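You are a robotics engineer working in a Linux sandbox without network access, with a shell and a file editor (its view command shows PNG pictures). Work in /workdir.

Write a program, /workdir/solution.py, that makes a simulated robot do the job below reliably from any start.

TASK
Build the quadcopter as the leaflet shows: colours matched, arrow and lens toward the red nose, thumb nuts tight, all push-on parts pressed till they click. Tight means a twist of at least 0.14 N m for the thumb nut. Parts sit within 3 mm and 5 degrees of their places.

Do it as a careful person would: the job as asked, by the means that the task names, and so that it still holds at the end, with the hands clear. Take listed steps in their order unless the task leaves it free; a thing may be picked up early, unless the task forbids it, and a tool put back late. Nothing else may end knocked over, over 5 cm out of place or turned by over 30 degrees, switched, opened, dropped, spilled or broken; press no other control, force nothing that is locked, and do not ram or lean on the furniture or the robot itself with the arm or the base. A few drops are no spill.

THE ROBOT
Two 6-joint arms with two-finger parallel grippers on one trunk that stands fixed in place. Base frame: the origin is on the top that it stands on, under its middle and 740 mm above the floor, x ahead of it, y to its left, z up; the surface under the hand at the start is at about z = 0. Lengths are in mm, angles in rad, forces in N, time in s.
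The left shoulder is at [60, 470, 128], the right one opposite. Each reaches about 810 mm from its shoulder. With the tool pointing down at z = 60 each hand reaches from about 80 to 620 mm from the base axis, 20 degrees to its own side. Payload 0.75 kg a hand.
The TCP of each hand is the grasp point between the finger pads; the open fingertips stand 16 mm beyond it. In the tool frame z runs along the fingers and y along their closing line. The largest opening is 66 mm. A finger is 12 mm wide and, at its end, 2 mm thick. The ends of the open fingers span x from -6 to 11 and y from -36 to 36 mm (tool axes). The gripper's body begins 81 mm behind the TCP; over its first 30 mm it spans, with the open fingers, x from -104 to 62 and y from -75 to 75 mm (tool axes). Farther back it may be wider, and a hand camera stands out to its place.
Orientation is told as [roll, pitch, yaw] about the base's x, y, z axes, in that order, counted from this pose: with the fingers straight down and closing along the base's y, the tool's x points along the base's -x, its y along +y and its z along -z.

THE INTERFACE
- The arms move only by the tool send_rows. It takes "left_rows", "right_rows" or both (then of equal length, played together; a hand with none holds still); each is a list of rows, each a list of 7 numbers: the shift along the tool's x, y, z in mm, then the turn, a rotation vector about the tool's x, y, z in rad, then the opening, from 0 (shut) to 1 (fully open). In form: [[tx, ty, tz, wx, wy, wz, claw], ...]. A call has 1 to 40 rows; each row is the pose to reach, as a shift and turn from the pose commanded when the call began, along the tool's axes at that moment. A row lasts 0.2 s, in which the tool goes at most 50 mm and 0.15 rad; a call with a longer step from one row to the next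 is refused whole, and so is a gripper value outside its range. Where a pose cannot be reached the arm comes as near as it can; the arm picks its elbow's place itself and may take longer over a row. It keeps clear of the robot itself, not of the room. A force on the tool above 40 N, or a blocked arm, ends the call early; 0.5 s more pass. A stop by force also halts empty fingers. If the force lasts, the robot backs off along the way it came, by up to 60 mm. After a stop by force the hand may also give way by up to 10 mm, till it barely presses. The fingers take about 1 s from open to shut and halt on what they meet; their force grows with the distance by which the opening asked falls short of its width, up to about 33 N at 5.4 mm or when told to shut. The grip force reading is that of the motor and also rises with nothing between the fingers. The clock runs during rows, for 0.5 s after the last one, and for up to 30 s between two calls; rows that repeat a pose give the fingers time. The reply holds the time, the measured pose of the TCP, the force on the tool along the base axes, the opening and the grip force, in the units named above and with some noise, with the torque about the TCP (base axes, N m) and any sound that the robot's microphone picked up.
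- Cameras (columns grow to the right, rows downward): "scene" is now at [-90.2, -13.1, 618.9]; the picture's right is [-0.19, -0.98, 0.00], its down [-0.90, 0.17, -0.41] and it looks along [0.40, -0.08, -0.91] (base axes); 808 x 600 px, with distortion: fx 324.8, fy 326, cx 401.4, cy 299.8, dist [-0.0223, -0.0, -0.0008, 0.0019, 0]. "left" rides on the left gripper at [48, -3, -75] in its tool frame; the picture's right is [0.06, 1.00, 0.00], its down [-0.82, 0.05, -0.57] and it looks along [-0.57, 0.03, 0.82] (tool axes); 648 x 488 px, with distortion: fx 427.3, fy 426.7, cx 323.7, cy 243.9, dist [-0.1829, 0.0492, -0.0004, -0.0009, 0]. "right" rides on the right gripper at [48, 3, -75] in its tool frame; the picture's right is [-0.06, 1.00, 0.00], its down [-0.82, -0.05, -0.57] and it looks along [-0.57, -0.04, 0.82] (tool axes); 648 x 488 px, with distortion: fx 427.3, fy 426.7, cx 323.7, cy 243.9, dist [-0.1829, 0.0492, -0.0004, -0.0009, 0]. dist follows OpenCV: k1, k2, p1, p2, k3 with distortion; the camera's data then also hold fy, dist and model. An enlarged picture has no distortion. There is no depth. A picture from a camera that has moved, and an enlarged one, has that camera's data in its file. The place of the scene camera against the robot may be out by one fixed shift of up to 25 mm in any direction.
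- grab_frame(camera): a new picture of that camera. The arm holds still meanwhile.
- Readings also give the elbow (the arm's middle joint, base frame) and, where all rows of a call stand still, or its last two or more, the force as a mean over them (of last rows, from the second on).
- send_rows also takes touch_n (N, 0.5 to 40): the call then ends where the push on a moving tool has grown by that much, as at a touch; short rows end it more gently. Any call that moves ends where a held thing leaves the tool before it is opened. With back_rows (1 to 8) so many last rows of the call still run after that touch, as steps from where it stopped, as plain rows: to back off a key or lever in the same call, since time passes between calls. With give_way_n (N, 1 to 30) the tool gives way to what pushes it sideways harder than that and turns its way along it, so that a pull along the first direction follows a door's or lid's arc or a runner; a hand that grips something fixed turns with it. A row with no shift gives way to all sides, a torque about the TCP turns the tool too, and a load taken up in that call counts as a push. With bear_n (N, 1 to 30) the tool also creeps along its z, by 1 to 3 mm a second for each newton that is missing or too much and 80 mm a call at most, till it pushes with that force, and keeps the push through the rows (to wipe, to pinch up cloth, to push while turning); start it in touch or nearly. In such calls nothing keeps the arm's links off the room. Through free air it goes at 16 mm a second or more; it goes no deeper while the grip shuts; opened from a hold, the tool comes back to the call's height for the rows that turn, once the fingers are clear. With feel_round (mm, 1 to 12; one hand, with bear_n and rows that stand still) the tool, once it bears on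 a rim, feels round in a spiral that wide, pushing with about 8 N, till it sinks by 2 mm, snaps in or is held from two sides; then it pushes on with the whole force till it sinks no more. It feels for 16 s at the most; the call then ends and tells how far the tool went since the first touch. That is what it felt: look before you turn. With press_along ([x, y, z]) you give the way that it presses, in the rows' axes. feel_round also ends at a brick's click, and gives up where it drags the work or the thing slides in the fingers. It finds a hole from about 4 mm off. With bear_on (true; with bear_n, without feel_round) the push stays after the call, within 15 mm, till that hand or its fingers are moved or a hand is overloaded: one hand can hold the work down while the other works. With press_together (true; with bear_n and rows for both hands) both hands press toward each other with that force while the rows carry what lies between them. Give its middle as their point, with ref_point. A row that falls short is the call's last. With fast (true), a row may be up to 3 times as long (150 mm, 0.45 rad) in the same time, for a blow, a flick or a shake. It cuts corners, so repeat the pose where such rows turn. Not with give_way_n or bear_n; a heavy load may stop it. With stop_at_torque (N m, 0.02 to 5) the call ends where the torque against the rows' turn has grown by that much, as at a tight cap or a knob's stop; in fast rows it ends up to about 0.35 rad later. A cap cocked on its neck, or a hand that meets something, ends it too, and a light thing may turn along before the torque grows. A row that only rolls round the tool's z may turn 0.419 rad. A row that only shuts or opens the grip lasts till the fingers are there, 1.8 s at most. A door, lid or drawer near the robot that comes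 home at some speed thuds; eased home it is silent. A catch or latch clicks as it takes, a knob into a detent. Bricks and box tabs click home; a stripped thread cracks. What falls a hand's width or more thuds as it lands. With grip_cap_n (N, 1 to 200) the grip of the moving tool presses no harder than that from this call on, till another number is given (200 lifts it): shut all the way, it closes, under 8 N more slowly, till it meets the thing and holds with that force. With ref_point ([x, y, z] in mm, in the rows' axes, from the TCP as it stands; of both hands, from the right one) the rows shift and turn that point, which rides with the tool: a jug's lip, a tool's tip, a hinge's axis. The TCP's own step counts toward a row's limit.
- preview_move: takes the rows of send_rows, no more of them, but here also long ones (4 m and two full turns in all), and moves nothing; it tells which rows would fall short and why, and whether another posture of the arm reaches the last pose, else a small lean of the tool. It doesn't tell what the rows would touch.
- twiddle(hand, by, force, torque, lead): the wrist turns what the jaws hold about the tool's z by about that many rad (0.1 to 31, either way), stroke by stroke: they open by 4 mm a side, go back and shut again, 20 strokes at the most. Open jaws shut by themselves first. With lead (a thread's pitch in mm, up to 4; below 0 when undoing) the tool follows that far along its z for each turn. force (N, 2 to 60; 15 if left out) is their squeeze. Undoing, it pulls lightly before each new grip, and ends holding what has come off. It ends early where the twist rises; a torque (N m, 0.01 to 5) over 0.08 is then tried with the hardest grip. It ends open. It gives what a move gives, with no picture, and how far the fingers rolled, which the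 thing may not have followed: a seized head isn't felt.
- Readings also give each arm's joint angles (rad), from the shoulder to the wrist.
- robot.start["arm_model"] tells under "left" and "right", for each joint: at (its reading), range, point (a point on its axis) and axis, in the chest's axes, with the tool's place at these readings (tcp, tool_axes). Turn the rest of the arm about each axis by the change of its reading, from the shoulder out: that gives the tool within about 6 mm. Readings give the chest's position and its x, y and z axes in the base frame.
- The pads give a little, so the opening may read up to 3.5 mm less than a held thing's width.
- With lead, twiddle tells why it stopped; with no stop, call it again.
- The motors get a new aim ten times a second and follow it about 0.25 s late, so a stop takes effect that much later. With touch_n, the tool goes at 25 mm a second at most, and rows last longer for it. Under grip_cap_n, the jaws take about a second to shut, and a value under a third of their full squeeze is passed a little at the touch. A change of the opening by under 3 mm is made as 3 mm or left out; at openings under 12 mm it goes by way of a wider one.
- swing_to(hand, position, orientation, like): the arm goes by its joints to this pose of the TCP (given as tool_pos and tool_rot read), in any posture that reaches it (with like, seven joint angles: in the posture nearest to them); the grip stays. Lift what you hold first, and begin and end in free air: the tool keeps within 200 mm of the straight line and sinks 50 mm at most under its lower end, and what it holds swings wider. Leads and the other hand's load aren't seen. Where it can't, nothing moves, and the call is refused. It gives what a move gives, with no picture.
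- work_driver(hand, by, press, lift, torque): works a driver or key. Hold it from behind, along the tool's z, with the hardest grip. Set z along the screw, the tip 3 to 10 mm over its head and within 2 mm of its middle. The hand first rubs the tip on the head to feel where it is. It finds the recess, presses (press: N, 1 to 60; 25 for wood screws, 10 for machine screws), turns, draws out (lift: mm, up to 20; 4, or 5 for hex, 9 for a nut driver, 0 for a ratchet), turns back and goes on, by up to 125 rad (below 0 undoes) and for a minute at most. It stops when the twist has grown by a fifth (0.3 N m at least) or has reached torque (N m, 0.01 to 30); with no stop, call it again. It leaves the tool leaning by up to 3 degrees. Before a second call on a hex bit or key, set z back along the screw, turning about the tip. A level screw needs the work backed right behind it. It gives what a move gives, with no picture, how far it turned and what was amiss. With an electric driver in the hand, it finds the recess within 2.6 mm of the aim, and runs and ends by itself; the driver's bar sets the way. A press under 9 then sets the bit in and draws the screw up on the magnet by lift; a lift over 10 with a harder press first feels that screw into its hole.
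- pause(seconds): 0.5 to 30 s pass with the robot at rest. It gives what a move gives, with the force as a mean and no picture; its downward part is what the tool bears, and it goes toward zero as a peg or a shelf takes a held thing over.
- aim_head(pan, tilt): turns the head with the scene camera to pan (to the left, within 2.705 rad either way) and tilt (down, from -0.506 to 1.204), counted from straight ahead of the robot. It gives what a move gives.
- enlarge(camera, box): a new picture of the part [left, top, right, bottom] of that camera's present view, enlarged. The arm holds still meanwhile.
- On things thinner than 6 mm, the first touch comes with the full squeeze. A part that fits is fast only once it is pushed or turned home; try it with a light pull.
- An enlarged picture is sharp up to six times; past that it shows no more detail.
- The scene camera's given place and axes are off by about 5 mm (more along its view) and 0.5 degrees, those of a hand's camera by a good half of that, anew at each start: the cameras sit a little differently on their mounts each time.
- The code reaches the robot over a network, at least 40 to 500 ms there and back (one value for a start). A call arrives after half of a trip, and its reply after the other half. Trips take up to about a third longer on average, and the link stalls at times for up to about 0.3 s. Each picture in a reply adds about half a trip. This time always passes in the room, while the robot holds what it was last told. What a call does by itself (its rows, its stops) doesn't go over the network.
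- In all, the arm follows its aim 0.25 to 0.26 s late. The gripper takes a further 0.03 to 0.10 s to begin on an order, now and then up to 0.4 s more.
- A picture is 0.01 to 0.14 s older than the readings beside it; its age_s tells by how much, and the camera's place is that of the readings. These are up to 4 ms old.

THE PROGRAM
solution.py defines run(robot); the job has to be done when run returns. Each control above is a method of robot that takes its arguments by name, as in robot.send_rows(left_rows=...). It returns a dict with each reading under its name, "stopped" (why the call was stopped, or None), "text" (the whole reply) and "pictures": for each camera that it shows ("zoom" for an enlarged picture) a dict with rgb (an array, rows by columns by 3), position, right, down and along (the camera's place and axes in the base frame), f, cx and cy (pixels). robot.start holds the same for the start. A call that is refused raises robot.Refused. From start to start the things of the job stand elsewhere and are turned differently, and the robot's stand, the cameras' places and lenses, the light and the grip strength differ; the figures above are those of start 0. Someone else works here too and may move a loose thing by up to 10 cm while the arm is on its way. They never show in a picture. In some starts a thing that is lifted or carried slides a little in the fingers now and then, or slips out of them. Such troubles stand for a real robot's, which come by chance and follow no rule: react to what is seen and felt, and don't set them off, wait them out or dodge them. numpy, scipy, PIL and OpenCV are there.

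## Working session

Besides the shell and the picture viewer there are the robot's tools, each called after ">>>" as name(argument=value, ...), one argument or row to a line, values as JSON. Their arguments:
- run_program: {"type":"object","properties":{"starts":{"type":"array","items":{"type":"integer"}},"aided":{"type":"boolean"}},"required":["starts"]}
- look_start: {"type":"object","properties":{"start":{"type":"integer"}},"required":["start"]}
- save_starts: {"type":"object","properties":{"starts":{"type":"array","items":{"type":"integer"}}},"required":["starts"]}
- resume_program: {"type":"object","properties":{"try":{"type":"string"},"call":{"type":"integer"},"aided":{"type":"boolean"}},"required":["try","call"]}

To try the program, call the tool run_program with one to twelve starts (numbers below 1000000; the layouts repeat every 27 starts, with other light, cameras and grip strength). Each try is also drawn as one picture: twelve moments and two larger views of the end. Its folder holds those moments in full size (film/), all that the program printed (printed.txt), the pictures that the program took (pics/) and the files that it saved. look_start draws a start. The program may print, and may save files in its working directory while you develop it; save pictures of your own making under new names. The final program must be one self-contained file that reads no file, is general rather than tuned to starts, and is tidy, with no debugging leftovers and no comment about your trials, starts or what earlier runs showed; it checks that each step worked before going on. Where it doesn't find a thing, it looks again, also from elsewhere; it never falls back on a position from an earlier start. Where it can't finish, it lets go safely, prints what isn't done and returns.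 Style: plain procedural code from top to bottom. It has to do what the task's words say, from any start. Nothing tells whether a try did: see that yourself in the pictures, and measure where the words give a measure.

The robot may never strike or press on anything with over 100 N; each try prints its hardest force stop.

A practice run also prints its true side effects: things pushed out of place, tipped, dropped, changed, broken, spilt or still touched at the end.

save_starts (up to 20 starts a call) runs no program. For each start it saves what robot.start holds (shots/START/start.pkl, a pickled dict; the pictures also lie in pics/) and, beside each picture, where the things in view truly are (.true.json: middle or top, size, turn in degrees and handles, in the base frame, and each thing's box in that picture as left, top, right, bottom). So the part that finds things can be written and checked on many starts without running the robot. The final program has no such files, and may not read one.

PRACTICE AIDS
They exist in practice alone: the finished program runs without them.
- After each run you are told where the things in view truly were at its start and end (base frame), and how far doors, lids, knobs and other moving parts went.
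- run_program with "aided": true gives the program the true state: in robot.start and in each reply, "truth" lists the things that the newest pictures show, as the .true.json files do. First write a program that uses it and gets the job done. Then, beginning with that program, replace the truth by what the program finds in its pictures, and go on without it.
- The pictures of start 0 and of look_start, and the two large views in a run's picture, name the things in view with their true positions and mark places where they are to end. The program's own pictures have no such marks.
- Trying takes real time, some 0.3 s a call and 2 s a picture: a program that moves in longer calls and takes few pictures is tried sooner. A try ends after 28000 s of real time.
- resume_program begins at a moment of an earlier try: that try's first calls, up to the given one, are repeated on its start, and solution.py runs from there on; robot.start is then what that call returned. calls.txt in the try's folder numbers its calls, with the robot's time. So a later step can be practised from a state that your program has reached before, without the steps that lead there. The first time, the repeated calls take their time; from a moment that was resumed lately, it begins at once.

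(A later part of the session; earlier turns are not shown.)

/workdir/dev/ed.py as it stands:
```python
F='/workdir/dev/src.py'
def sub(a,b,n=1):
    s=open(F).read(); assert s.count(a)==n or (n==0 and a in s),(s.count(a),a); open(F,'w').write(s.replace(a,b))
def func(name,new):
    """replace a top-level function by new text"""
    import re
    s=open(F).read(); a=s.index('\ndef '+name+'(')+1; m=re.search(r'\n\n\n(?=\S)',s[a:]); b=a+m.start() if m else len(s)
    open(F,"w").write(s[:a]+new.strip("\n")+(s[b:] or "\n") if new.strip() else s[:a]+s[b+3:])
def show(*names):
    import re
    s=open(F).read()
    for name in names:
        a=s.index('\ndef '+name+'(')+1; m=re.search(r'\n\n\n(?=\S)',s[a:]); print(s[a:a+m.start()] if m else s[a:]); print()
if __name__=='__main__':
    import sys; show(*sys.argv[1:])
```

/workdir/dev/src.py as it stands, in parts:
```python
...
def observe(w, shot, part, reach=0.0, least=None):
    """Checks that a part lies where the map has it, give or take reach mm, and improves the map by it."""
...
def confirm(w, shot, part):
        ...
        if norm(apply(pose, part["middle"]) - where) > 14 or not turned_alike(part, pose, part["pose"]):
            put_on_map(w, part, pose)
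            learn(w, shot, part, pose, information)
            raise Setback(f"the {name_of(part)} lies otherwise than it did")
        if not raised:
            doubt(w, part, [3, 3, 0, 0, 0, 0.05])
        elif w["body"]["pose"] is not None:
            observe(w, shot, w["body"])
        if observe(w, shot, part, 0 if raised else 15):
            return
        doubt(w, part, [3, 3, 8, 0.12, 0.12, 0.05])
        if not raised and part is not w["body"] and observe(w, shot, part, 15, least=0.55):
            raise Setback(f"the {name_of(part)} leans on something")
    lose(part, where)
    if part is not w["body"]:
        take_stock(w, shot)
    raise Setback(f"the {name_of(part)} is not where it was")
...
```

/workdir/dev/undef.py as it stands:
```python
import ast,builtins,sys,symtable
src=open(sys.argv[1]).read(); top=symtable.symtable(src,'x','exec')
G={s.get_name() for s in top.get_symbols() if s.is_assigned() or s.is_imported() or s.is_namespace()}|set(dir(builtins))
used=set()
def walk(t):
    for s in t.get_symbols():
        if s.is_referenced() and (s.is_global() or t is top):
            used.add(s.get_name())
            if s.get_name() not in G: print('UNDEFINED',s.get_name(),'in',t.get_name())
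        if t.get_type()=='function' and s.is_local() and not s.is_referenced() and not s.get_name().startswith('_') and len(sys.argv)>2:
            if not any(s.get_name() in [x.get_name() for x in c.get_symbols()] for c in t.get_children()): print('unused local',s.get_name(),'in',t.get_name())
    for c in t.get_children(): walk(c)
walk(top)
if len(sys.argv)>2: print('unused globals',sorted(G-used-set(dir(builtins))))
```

```bash
cd /workdir/dev; cp src.py old/src081.py; python - <<'E'
from ed import *
sub('if observe(w, shot, part, 0 if raised else 15):','if observe(w, shot, part, 0 if raised or part.get("built") else 15):')
E
cat final.sh; ./final.sh | grep -v "unused local"; wc /workdir/solution.py; awk 'length>130' /workdir/solution.py | wc -l; grep -n "#D\|say(\|dump(\|dbg_pic\|checkpoint\|pickle\|open(" /workdir/solution.py | head
```

```text
#!/bin/bash
cd /workdir/dev
python - <<'P'
text = "".join(l for l in open("src.py") if not l.rstrip().endswith("#D")).rstrip("\n")
text += '''


def run(robot):
    w = new_world(robot)
    build(w)
    finish(w)
'''
open("../solution.py", "w").write(text)
P
python -m py_compile ../solution.py && rm -rf ../__pycache__ && python undef.py ../solution.py 1
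unused globals ['run']
  2400  15737 118070 /workdir/solution.py
0
```

```bash
cd /workdir; sed -n 1,480p solution.py
```

```text
"""Builds the quadcopter of the leaflet with two arms, guided by the hand cameras.

Poses are 4 x 4 matrices, lengths are in mm. Every part is modelled as a few convex solids whose
outlines are fitted to the pictures; the same fits teach how far the arms lie off their readings.
"""
from functools import cache
from itertools import chain, product

import cv2
import numpy as np
from scipy.ndimage import gaussian_filter1d
from scipy.spatial import ConvexHull
from scipy.spatial.transform import Rotation

PI = np.pi
UP = np.array([0.0, 0.0, 1.0])
HANDS = ("left", "right")
inv = np.linalg.inv
norm = np.linalg.norm


# ---------------------------------------------------------------- poses

def shift(x, y=0.0, z=0.0):
    pose = np.eye(4)
    pose[:3, 3] = x if np.ndim(x) else (x, y, z)
    return pose


def turn(x, y=0.0, z=0.0):
    pose = np.eye(4)
    pose[:3, :3] = cv2.Rodrigues(np.array(x if np.ndim(x) else (x, y, z), float))[0]
    return pose


def turn_of(pose):
    return Rotation.from_matrix(pose[:3, :3]).as_rotvec()


def apply(pose, points):
    return np.asarray(points, float) @ pose[:3, :3].T + pose[:3, 3]


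def nudged(pose, step):
    """The pose shifted by step[:3] and turned about its own origin by step[3:], in base axes."""
    out = turn(step[3:]) @ pose
    out[:3, 3] = pose[:3, 3] + step[:3]
    return out


def gap(pose, goal):
    """The step that nudges pose into goal."""
    return np.r_[goal[:3, 3] - pose[:3, 3], turn_of(goal @ inv(pose))]


def yaw_of(pose):
    return np.arctan2(pose[1, 0] - pose[0, 1], pose[0, 0] + pose[1, 1])


def wrapped(angle, period=2 * PI):
    return (angle + period / 2) % period - period / 2


def unit(vectors):
    return vectors / np.maximum(norm(vectors, axis=-1, keepdims=True), 1e-9)


def level(vector):
    return unit(vector * (1, 1, 0))


# ---------------------------------------------------------------- shapes

def solid(points, colour):
    """A convex solid: its corners, face planes and edges (two ends and two face normals each)."""
    points = np.array(points, float)
    hull = ConvexHull(points)
    planes, face = np.unique(np.round(hull.equations, 4) + 0.0, axis=0, return_inverse=True)
    edges = [np.r_[points[tri[k - 1]], points[tri[k - 2]], hull.equations[i, :3], hull.equations[j, :3]]
             for i, tri in enumerate(hull.simplices) for k, j in enumerate(hull.neighbors[i])
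             if j > i and face[i] != face[j]]
    middle = (points.min(0) + points.max(0)) / 2
    return dict(points=points, planes=planes, edges=np.array(edges), colour=colour,
                middle=middle, radius=norm(points - middle, axis=1).max())


def depth_in(solids, points):
    """How deep the deepest of the points lies in the solids; negative: about how far outside."""
    return max(-(points @ s["planes"][:, :3].T + s["planes"][:, 3]).max(1).min() for s in solids)


def block(x0, x1, y0, y1, z0, z1, bevel=0.0):
    low, high = np.array([x0, y0, z0], float), np.array([x1, y1, z1], float)
    signs = np.array([(i, j, k) for i in (-1, 1) for j in (-1, 1) for k in (-1, 1)])
    return np.vstack([(low + high) / 2 + signs * ((high - low) / 2 - bevel * (1 - axis)) for axis in np.eye(3)])


def lathe(profile, x=0.0, y=0.0, sides=20):
    angles = np.arange(sides) * 2 * PI / sides
    return np.array([(x + r * np.cos(a), y + r * np.sin(a), z) for r, z in profile for a in angles])


def drum(r, z0, z1, x=0.0, y=0.0, bevel=0.0):
    return lathe([(r - bevel, z0), (r, z0 + bevel), (r, z1 - bevel), (r - bevel, z1)], x, y)


def slab(corners, z0, z1):
    return np.array([(x, s * y, z) for x, y in corners for s in (-1, 1) for z in (z0, z1)])


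# ---------------------------------------------------------------- colours

MAT_RGB = np.array([126.0, 150.0, 123.0])
# hue and its tolerance (degrees), range of saturation, range of brightness
HUES = dict(orange=(-33, 20, 0.11, 1, 25, 300), red=(-2, 15, 0.15, 1, 25, 300), yellow=(-70, 22, 0.11, 1, 40, 300),
            purple=(64, 30, 0.07, 1, 20, 300), blue=(122, 25, 0.10, 1, 20, 300), green=(-146, 25, 0.15, 1, 20, 300),
            mat=(-130, 32, 0.045, 0.16, 45, 300), black=(0, 999, -1, 0.12, -50, 78), grey=(0, 75, -1, 0.12, 60, 300),
            white=(0, 999, -1, 0.07, 150, 300), slate=(0, 999, -1, 0.1, -50, 122))
DARK = ["black", "finger"]
# bright metal mirrors the mat but where it faces up, so its looks change on a part that lies on its side
ON_ITS_SIDE = dict(steel="top", side="top", top="steel", boss="steel", hole="vague")


def ramp(value, width):
    return np.clip(0.5 + value / width, 0, 1)


def likeness(rgb, colour, paling=0.0):
    """How well (0 to 1) white-balanced pixels match a named colour, which may have paled by a share."""
    hue, tolerance, sat_low, sat_high, dim, bright = HUES[colour]
    total = rgb.sum(-1)
    u, v = (rgb[..., 0] - rgb[..., 1]) / (total + 30), (rgb[..., 2] - rgb[..., 1]) / (total + 30)
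    sat = np.hypot(u, v)
    like = ramp(tolerance - np.abs(wrapped(np.degrees(np.arctan2(v, u)) - hue, 360)), 12)
    if colour == "grey":
        like = ramp(u + v + 0.06, 0.05)
    return (like * ramp(sat - sat_low * (1 - paling), 0.04) * ramp(sat_high - sat, 0.04)
            * ramp(total / 3 - dim, 24) * ramp(bright - total / 3, 24))


def white_balance(rgb):
    """Gains that bring the mat in a picture to its usual colour."""
    pixels = rgb[::4, ::4].reshape(-1, 3)
    red, green, blue = pixels.T
    mat = pixels[(green > 60) & (green > 1.03 * red) & (green < 1.45 * red) & (green > 1.07 * blue) & (green < 1.6 * blue)]
    return (MAT_RGB / np.median(mat, 0) if len(mat) > 200 else np.ones(3)).astype(np.float32)


# ---------------------------------------------------------------- seeing

def picture(raw):
    """A camera picture with its lens data."""
    rgb = raw["rgb"].astype(np.float32)
    return dict(rgb=rgb, f=raw["f"], fy=raw.get("fy", raw["f"]), cx=raw["cx"], cy=raw["cy"],
                dist=np.array(raw.get("dist", np.zeros(5)), float), gain=white_balance(rgb))


def to_pixels(pic, rays):
    """Pixel positions of rays given as (x / z, y / z) in the camera's frame."""
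    x, y = rays[..., 0], rays[..., 1]
    k1, k2, p1, p2, _ = pic["dist"]
    r2 = x * x + y * y
    radial = 1 + r2 * (k1 + r2 * k2)
    return np.stack([pic["cx"] + pic["f"] * (x * radial + 2 * p1 * x * y + p2 * (r2 + 2 * x * x)),
                     pic["cy"] + pic["fy"] * (y * radial + 2 * p2 * x * y + p1 * (r2 + 2 * y * y))], -1)


def to_rays(pic, pixels):
    lens = np.array([[pic["f"], 0, pic["cx"]], [0, pic["fy"], pic["cy"]], [0, 0, 1]])
    return cv2.undistortPoints(np.array(pixels, float).reshape(-1, 1, 2), lens, pic["dist"]).reshape(-1, 2)


def in_frame(pic, pixels, margin):
    rows, cols = pic["rgb"].shape[:2]
    return ((pixels > margin) & (pixels < (cols - 1 - margin, rows - 1 - margin))).all(-1)


def first_hits(things, rays):
    """Depth and running number of the first solid on each ray, and how squarely it is met.

    The things are pairs of solids and their pose in the camera's frame.
    """
    depth, which, facing = np.full(len(rays), np.inf), np.full(len(rays), -1), np.ones(len(rays))
    rays, number = np.c_[rays, np.ones(len(rays))], 0
    square = (rays * rays).sum(1)
    for solids, pose in things:
        eye, ways = inv(pose)[:3, 3], rays @ pose[:3, :3]
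        for s in solids:
            to_middle = s["middle"] - eye
            near = np.flatnonzero(to_middle @ to_middle - (ways @ to_middle) ** 2 / square < s["radius"] ** 2)
            if len(near):
                slope = ways[near] @ s["planes"][:, :3].T
                t = -(s["planes"][:, :3] @ eye + s["planes"][:, 3]) / np.where(slope == 0, 1e-12, slope)
                entries, leave = np.where(slope < 0, t, 0), np.where(slope < 0, np.inf, t).min(1)
                enter = entries.max(1)
                hit = (enter < leave) & (enter < depth[near])
                depth[near[hit]], which[near[hit]] = enter[hit], number
                facing[near[hit]] = -slope[hit, entries[hit].argmax(1)]
            number += 1
    return depth, which, facing / np.sqrt(square)


def outline(pic, solids, pose, others=(), step=5.0):
    """Visible points on the solids' outlines, about step pixels apart; poses are in the camera's frame."""
    eye = inv(pose)[:3, 3]
    edges = np.vstack([s["edges"] for s in solids])
    owner = np.repeat(np.arange(len(solids)), [len(s["edges"]) for s in solids])
    sight = edges[:, :3] - eye
    rim = ((sight * edges[:, 6:9]).sum(1) > 0) != ((sight * edges[:, 9:]).sum(1) > 0)
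    a, b = apply(pose, edges[:, :3]), apply(pose, edges[:, 3:6])
    rim &= (a[:, 2] > 8) & (b[:, 2] > 8)
    edges, owner, a, b = edges[rim], owner[rim], a[rim], b[rim]
    along = b[:, :2] / b[:, 2:] - a[:, :2] / a[:, 2:]
    length = np.minimum(norm(along, axis=1) * pic["f"], 1500)
    ends = np.cumsum(length)
    marks = np.arange(step / 2, length.sum(), step)
    i = np.searchsorted(ends, marks)
    points = edges[i, 3:6] + (edges[i, :3] - edges[i, 3:6]) * ((ends[i] - marks) / length[i])[:, None]
    seen = apply(pose, points)
    rays, owner = seen[:, :2] / seen[:, 2:], owner[i]
    normals = unit(along[i, ::-1] * (1, -1))
    centres = apply(pose, [s["points"].mean(0) for s in solids])[owner]
    outward = (normals * (seen[:, 2:] * rays - centres[:, :2] + rays * (centres[:, 2:] - seen[:, 2:]))).sum(1)
    normals *= np.sign(outward)[:, None]
    keep = in_frame(pic, to_pixels(pic, rays), 4) & (norm(rays, axis=1) < 1.3)
    points, rays, normals, owner, depth = points[keep], rays[keep], normals[keep], owner[keep], seen[keep, 2]
    things = [(solids, pose), *others]
    colours = np.array([s["colour"] for group, _ in things for s in group] + ["mat"])
    hit_depth, hit, facing = (column.reshape(3, -1) for column in
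                              first_hits(things, np.vstack([rays + normals * d / pic["f"] for d in (-0.7, 2.0, -3.5)])))
    inner, outer = colours[hit[:2]]
    keep = (hit[0] == owner) & (inner != outer) & (hit_depth[1] > depth * (1 - 8 / pic["f"]) - 1)
    keep &= (inner != "vague") & (inner != "side") & (outer != "vague") & ~(np.isin(inner, DARK) & np.isin(outer, DARK))
    return dict(points=points[keep], rays=rays[keep], normals=normals[keep], inner=inner[keep], outer=outer[keep],
                mirroring=ramp(0.33 - facing[2, keep], 0.2))


def edge_candidates(pic, rim, reach):
    """Up to four likely edges across each outline point: their offsets in pixels and their merits."""
    offsets = np.arange(-reach - 4, reach + 5)
    line = rim["rays"][:, None] + rim["normals"][:, None] * offsets[:, None] / pic["f"]
    sideways = rim["normals"][:, None, ::-1] * (1, -1) / pic["f"]
    profile = 0
    for k in (-1.2, 0, 1.2):
        pixels = to_pixels(pic, line + k * sideways).astype(np.float32)
        profile = profile + cv2.remap(pic["rgb"], pixels, None, cv2.INTER_CUBIC, borderMode=cv2.BORDER_REPLICATE) / 3
    slope = norm(gaussian_filter1d(profile, 0.9, axis=1, order=1), axis=2)
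    inner, outer = np.ones((2, *slope.shape))
    for colour in set(rim["inner"]) & set(HUES):
        rows = rim["inner"] == colour
        like = likeness(profile[rows] * pic["gain"], colour, 0.5 * rim["mirroring"][rows, None])
        inner[rows] = np.maximum(0.08 + 0.92 * like, 0.8 * rim["mirroring"][rows, None])
        shade = likeness(profile[rows] * pic["gain"], "mat") if colour in ("black", "slate") else 0
        outer[rows] = 1 - 0.92 * like * (1 - shade)
    for colour in set(rim["outer"]) & set(HUES):
        rows = rim["outer"] == colour
        like = likeness(profile[rows] * pic["gain"], colour)
        outer[rows] *= 0.4 + 0.6 * like
        inner[rows] *= 1 - 0.6 * like * (rim["inner"][rows, None] != "steel")
    before, here, after = slope[:, 3:-5], slope[:, 4:-4], slope[:, 5:-3]
    merit = ((here >= before) & (here > after)) * here ** 2 / (here ** 2 + 6.0 ** 2)
    merit = merit * np.maximum(inner[:, 1:-7], inner[:, 2:-6]) * np.maximum(outer[:, 7:-1], outer[:, 6:-2])
    merit *= np.sqrt(here / np.maximum(cv2.dilate(here, np.ones((1, 9))), 1e-6))
    place = offsets[4:-4] + np.clip((after - before) / (2 * (2 * here - before - after) + 1e-6), -0.5, 0.5)
    best = np.argsort(-merit, axis=1)[:, :4]
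    return np.take_along_axis(place, best, 1), np.take_along_axis(merit, best, 1)


def edge_slopes(view, pose, points, normals, focal):
    """The outline points' rays, their pixels per mm, and how a nudge of the pose moves them across their edges."""
    seen = apply(view @ pose, points)
    rays, scale = seen[:, :2] / seen[:, 2:], focal / seen[:, 2]
    pull = (np.c_[normals, -(normals * rays).sum(1)] * scale[:, None]) @ view[:3, :3]
    return rays, scale, np.c_[pull, np.cross(points @ pose[:3, :3].T, pull)]


def fit(pics, camera, solids, pose, spread, others=(), reaches=(14, 6, 3), axes=None, prior=None):
    """Moves pose till the solids' outlines lie on the pictures' edges.

    spread tells how far (mm, rad, along axes) the pose may be from prior. Returns the pose, the share of
    the outline that was found, the number of outline points and the information matrix of the pictures.
    """
    prior = pose if prior is None else prior
    basis = np.kron(np.eye(2), np.eye(3) if axes is None else axes[:3, :3])
    stiffness = basis @ np.diag(1 / np.square(spread)) @ basis.T
    view = inv(camera)
    others = [(group, view @ place) for group, place in others]
    for reach in reaches:
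        columns = []
        for pic in pics:
            rim = outline(pic, solids, view @ pose, others, 7.0 if reach > 6 else 4.0)
            if len(rim["rays"]):
                columns.append((rim["points"], rim["rays"], rim["normals"], np.full(len(rim["rays"]), pic["f"]),
                                np.isin(rim["inner"], list(HUES)), *edge_candidates(pic, rim, reach)))
        if sum(len(c[0]) for c in columns) < 8:
            return pose, 0.0, 0, np.zeros((6, 6))
        points, rays, normals, focal, coloured, places, merits = (np.concatenate(c) for c in zip(*columns))
        for width in np.geomspace(reach * 0.7, max(reach * 0.2, 0.8), 5):
            now, scale, slopes = edge_slopes(view, pose, points, normals, focal)
            misses = places - (((now - rays) * normals).sum(1) * focal)[:, None]
            weights = merits / (1 + misses ** 2 / (width ** 2 + (0.12 * scale[:, None]) ** 2)) ** 2
            best = weights.argmax(1)[:, None]
            miss, found = np.take_along_axis(misses, best, 1)[:, 0], np.take_along_axis(weights, best, 1)[:, 0]
            weight = found / (0.16 + (0.08 * scale) ** 2 + 0.1 * width ** 2) * min(1, 60 / len(points))
            information = slopes.T * weight @ slopes
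            pose = nudged(pose, np.linalg.solve(information + stiffness,
                                                slopes.T * weight @ miss + stiffness @ gap(pose, prior)))
    return pose, float(np.average(np.minimum(found * 2, 1), weights=0.2 + coloured)), len(found), information


# ---------------------------------------------------------------- the arms

SHOULDER = dict(left=np.array([60.0, 470.0, 128.0]), right=np.array([60.0, -470.0, 128.0]))
UPPER_ARM, FOREARM, WRIST_TO_TCP = np.array([59.55, 0.0, 300.0]), 300.0, 200.0
FINGERS_DOWN = np.diag([-1.0, 1.0, -1.0, 1.0])
JOINT_AXES = np.array([UP, (0, 1, 0), (0, 1, 0), UP, (0, 1, 0), UP])
JOINT_LOW = np.array([-3.05, -1.81, 0.04, -3.05, -1.83, -3.05])
JOINT_HIGH = np.array([3.05, 1.22, 3.10, 3.05, 2.19, 3.05])


def links(hand, joints):
    """The frames after each of the six joints, and then the tool's."""
    offsets = (SHOULDER[hand], (0, 0, 0), UPPER_ARM, FOREARM * UP, (0, 0, 0), (0, 0, 0))
    frames = [np.eye(4)]
    for offset, axis, angle in zip(offsets, JOINT_AXES, joints):
        frames.append(frames[-1] @ shift(offset) @ turn(axis * angle))
    return frames[1:] + [frames[-1] @ shift(0, 0, WRIST_TO_TCP)]


def jacobian(hand, joints):
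    frames = links(hand, joints)
    axes = np.array([frame[:3, :3] @ axis for frame, axis in zip(frames, JOINT_AXES)])
    return np.c_[np.cross(axes, [frames[6][:3, 3] - frame[:3, 3] for frame in frames[:6]]), axes].T


def joints_for(hand, tool):
    """The joint angles (elbow up) that put the tool there; the arm stretched out if it is too far."""
    x, y, z = tool[:3, 3] - WRIST_TO_TCP * tool[:3, 2] - SHOULDER[hand]
    upper, span = norm(UPPER_ARM), norm((x, y, z))
    bend = np.arccos(np.clip((span ** 2 - upper ** 2 - FOREARM ** 2) / (2 * upper * FOREARM), -1, 1))
    lean = np.arctan2(np.hypot(x, y), z) - np.arctan2(FOREARM * np.sin(bend), upper + FOREARM * np.cos(bend))
    waist, crank = np.arctan2(y, x), np.arctan2(UPPER_ARM[0], UPPER_ARM[2])
    w = (turn(0, 0, waist) @ turn(0, lean + bend, 0)).T @ tool
    return np.array([waist, lean - crank, bend + crank, np.arctan2(w[1, 2], w[0, 2]),
                     np.arccos(np.clip(w[2, 2], -1, 1)), np.arctan2(w[2, 1], -w[2, 0])])


def lever(offset):
    """Carries a small shift and turn over to a point at this offset."""
    matrix = np.eye(6)
    matrix[:3, 3:] = np.cross(offset, np.eye(3))
    return matrix


def weight_levers(hand, joints):
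    """The levers (in 100 mm) by which the hand's weight turns each joint."""
    return -(lever(-120 * links(hand, joints)[6][:3, 2]) @ jacobian(hand, joints))[2] / 100


# ---------------------------------------------------------------- the parts

STUD_CIRCLE, MOTOR_REACH, DECK_TOP = 48.0, 62.0, 21.0
CORNERS = [turn(0, 0, PI / 4 + k * PI / 2) for k in range(4)]
TRAYS = dict(controller=0.0, canopy=0.0, battery=-50.0, camera=47.0, antenna=-85.0)
CORNER_COLOURS = ("purple", "orange", "purple", "orange")
FINGER = [(9.25, -0.06, 15.75), (9.25, 1.49, 15.75), (-0.78, -0.06, 15.75), (-0.78, 1.49, 15.75),
          (19.5, 5.7, -40.8), (19.5, 29.7, -40.8), (-28.7, 7.75, -60.8), (-28.7, 60, -60.8)]


def lobe(x0, x1, r, z0, z1):
    angles = np.arange(4) * PI / 6
    return slab([(x0, r), *zip(x1 + r * np.cos(angles), r * np.sin(angles))], z0, z1)


def rounded(x0, x1, y, corner, z0, z1):
    return slab([(x + side * corner * a, y - corner * b) for x, side in ((x0, 1), (x1, -1))
                 for a, b in ((0, 1), (0.3, 0.3), (1, 0))], z0, z1)


def fingers(opening, colour="finger"):
    return [solid([(x, side * (opening / 2 + y), z) for x, y, z in FINGER], colour) for side in (-1, 1)]


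def body_shape(_):
    shape = [(slab([(29.8, 14), (14, 29.8), (-29.8, 14), (-14, 29.8)], 2.75, 8), "black"),
             (slab([(30.5, 12.8), (61.9, 12.8), (81.7, 0.01)], 3.5, 7.4), "red"), (drum(15, 0, 2.75), "vague")]
    for corner, colour in zip(CORNERS, CORNER_COLOURS):
        shape += [(apply(corner, points), name) for points, name in (
            (lobe(20, STUD_CIRCLE, 14, 3, 7.6), "black"),
            (block(33, 55, 9.4, 12.45, 8, 12, 0.6), colour), (block(33, 55, -12.45, -9.4, 8, 12, 0.6), colour),
            (lathe([(2.5, 8), (2.5, 27.8), (1.7, 28.8)], STUD_CIRCLE), "steel"))]
    return shape


def arm_shape(colour):
    x = MOTOR_REACH
    return [(block(-10, x, -9.05, 9.05, 0, 9.05, 0.5), colour), (drum(14.2, 0, 9.05, x, 0, 0.5), colour),
            (drum(4.7, -8, 0, x + 6, 0, 0.5), colour), (drum(11, 9.05, 13.1, x), "vague"),
            (drum(12.95, 13.1, 28.2, x, 0, 1.05), "black"), (lathe([(2.5, 28.2), (2.5, 34.5), (1.5, 36.2)], x), "steel"),
            (drum(3.08, 9.05, 9.07), "hole"), (block(20, x - 11, -2.6, 2.6, 9.05, 10.2), "vague")]


def deck_shape(_):
    shape = []
    for z0, z1, colour in ((3.6, 3.85, "grey"), (0, 3.6, "side")):
        shape += [(rounded(-74, 60, 22, 6, z0, z1), colour), (block(-22, 22, -28, 28, z0, z1), colour),
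                  (lobe(50, 85, 10, z0, z1) * (-1, 1, 1), colour)]
        shape += [(apply(corner, lobe(20, STUD_CIRCLE, 10, z0, z1)), colour) for corner in CORNERS]
    shape += [(apply(corner, drum(3.12, 3.85, 4, STUD_CIRCLE)), "hole") for corner in CORNERS]
    for kind, length, width, top in (("controller", 17.9, 17.9, 8), ("camera", 12.9, 12.9, 8), ("battery", 22.9, 17.9, 14)):
        for k, (out, half) in enumerate([(length, width - 2.5), (width, length)] * 2):
            wall = shift(TRAYS[kind]) @ turn(0, 0, k * PI / 2)
            shape += [(apply(wall, block(out - 1.5, out, -half, half, 3.85, top - 0.05)), "side"),
                      (apply(wall, block(out - 1.5, out, -half, half, top - 0.05, top)), "top")]
    return shape + [(lathe([(2.5, 3.85), (2.5, 10.6), (1.3, 12.4)], TRAYS["antenna"]), "yellow")]


def nut_shape(_):
    return [(drum(7, 0.04, 2.98), "side"), (drum(9.75, 3, 13), "steel"), (drum(9.63, 13, 13.02), "top"),
            (drum(2.9, 13.02, 13.04), "hole"), (drum(9.63, 2.98, 3), "top"), (drum(6.8, 0.02, 0.04), "boss"),
            (drum(2.9, 0, 0.02), "hole")]


def controller_shape(_):
    return [(block(-15, 15, -15, 15, 0, 8.8, 1), "black"), (block(-15, 15, -15, 15, 8.8, 13.2, 0.5), "green"),
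            (slab([(12, 0.01), (2, 8.1)], 13.2, 13.3), "white"), (slab([(-8, 3), (2, 3)], 13.2, 13.3), "white")]


def canopy_shape(_):
    return [(np.vstack([rounded(-half, half, half, 3, z0, z1)
                        for half, z0, z1 in ((21, 0, 15.5), (17.6, 21, 21), (10.25, 24.2, 24.2))]), "yellow")]


def battery_shape(_):
    return [(block(-20, 20, -15, 15, 0, 26, 2), "blue")]


def camera_shape(_):
    lens = lathe([(6.4, 10), (6.4, 17.7), (4.8, 19.2)])
    return [(block(-10, 10, -10, 10, 0, 22, 1.2), "red"), (apply(shift(0, 0, 14) @ turn(0, PI / 2, 0), lens), "black")]


def antenna_shape(_):
    return [(drum(7.93, 0, 8.9, bevel=0.5), "black"), (drum(7.93, 8.9, 15.9, bevel=1.2), "black"),
            (drum(2.1, 15.9, 36.3), "black"), (drum(6.83, 36.3, 46, bevel=1.1), "black")]


def propeller_shape(colour):
    twist = turn(0.36 if colour == "orange" else -0.36, 0, 0)
    blade = apply(shift(0, 0, 5.6) @ twist, slab([(6, 1.85), (14, 6.45), (27, 7.9), (41, 6.25), (50, 2.5)], -0.5, 0.5))
    hub = lathe([(7.45, 0), (7.45, 10.85), (6.9, 14.3), (4.75, 16.9), (0.5, 17.75)])
    return [(hub, colour), (blade, colour), (blade * (-1, -1, 1), colour)]


SHAPES = dict(body=body_shape, arm=arm_shape, deck=deck_shape, nut=nut_shape, controller=controller_shape,
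              canopy=canopy_shape, battery=battery_shape, camera=camera_shape, antenna=antenna_shape,
              propeller=propeller_shape)
# kind, the colour that it is looked for by, how many there are
KIT = [("body", "red", 1), ("arm", "orange", 2), ("arm", "purple", 2), ("deck", "grey", 1), ("nut", "top", 4),
       ("controller", "green", 1), ("canopy", "yellow", 1), ("battery", "blue", 1), ("camera", "red", 1),
       ("antenna", "black", 1), ("propeller", "orange", 2), ("propeller", "purple", 2)]
# the turn about its z after which a part looks the same, where that is not a full one
SYMMETRY = dict(nut=0, antenna=0, canopy=PI / 2, battery=PI, propeller=PI)
# the directions in a part's frame that may point down as it rests on the table: as laid out, and after a fall
LAID_OUT = dict(arm=[(-0.1, 0, -1)], antenna=[(0, 0, -1), (1, 0, 0.035)])
TIPPED = dict(arm=[(x, side * y, z) for x, y, z in ((-0.07, 1, 0.07), (-0.04, 0.64, -0.77), (-0.25, 0.56, 0.79))
                   for side in (1, -1)],
              nut=[(1, 0, 0), (0, 0, 1)], propeller=[(0, 1, 0.08)],
              camera=[(-1, 0, 0), (0, 1, 0), (0, -1, 0), (0, 0, 1), (0.65, 0, -0.76)],
              battery=[(1, 0, 0), (0, 1, 0), (0, 0, 1)], controller=[(1, 0, 0), (0, 0, 1)], canopy=[(1, 0, 0), (0, 0, 1)])


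def resting(solids, down):
    """The pose of a part that lies on the table with this direction down and its middle over the origin."""
    x, y, z = unit(np.array(down, float))
    tilt = turn(np.arccos(-z) * unit(np.array([-y, x + 1e-6, 0])))
    points = apply(tilt, np.vstack([s["points"] for s in solids]))
    return shift(-(points.min(0) + points.max(0)) * (0.5, 0.5, 0) - UP * points[:, 2].min()) @ tilt
```

```bash
cp /workdir/solution.py /workdir/dev/old/final082.py; df -h /workdir | tail -1; du -sh /workdir/runs
```

```text
/dev/vda        252G   34G   48G  42% /
32G	/workdir/runs
```

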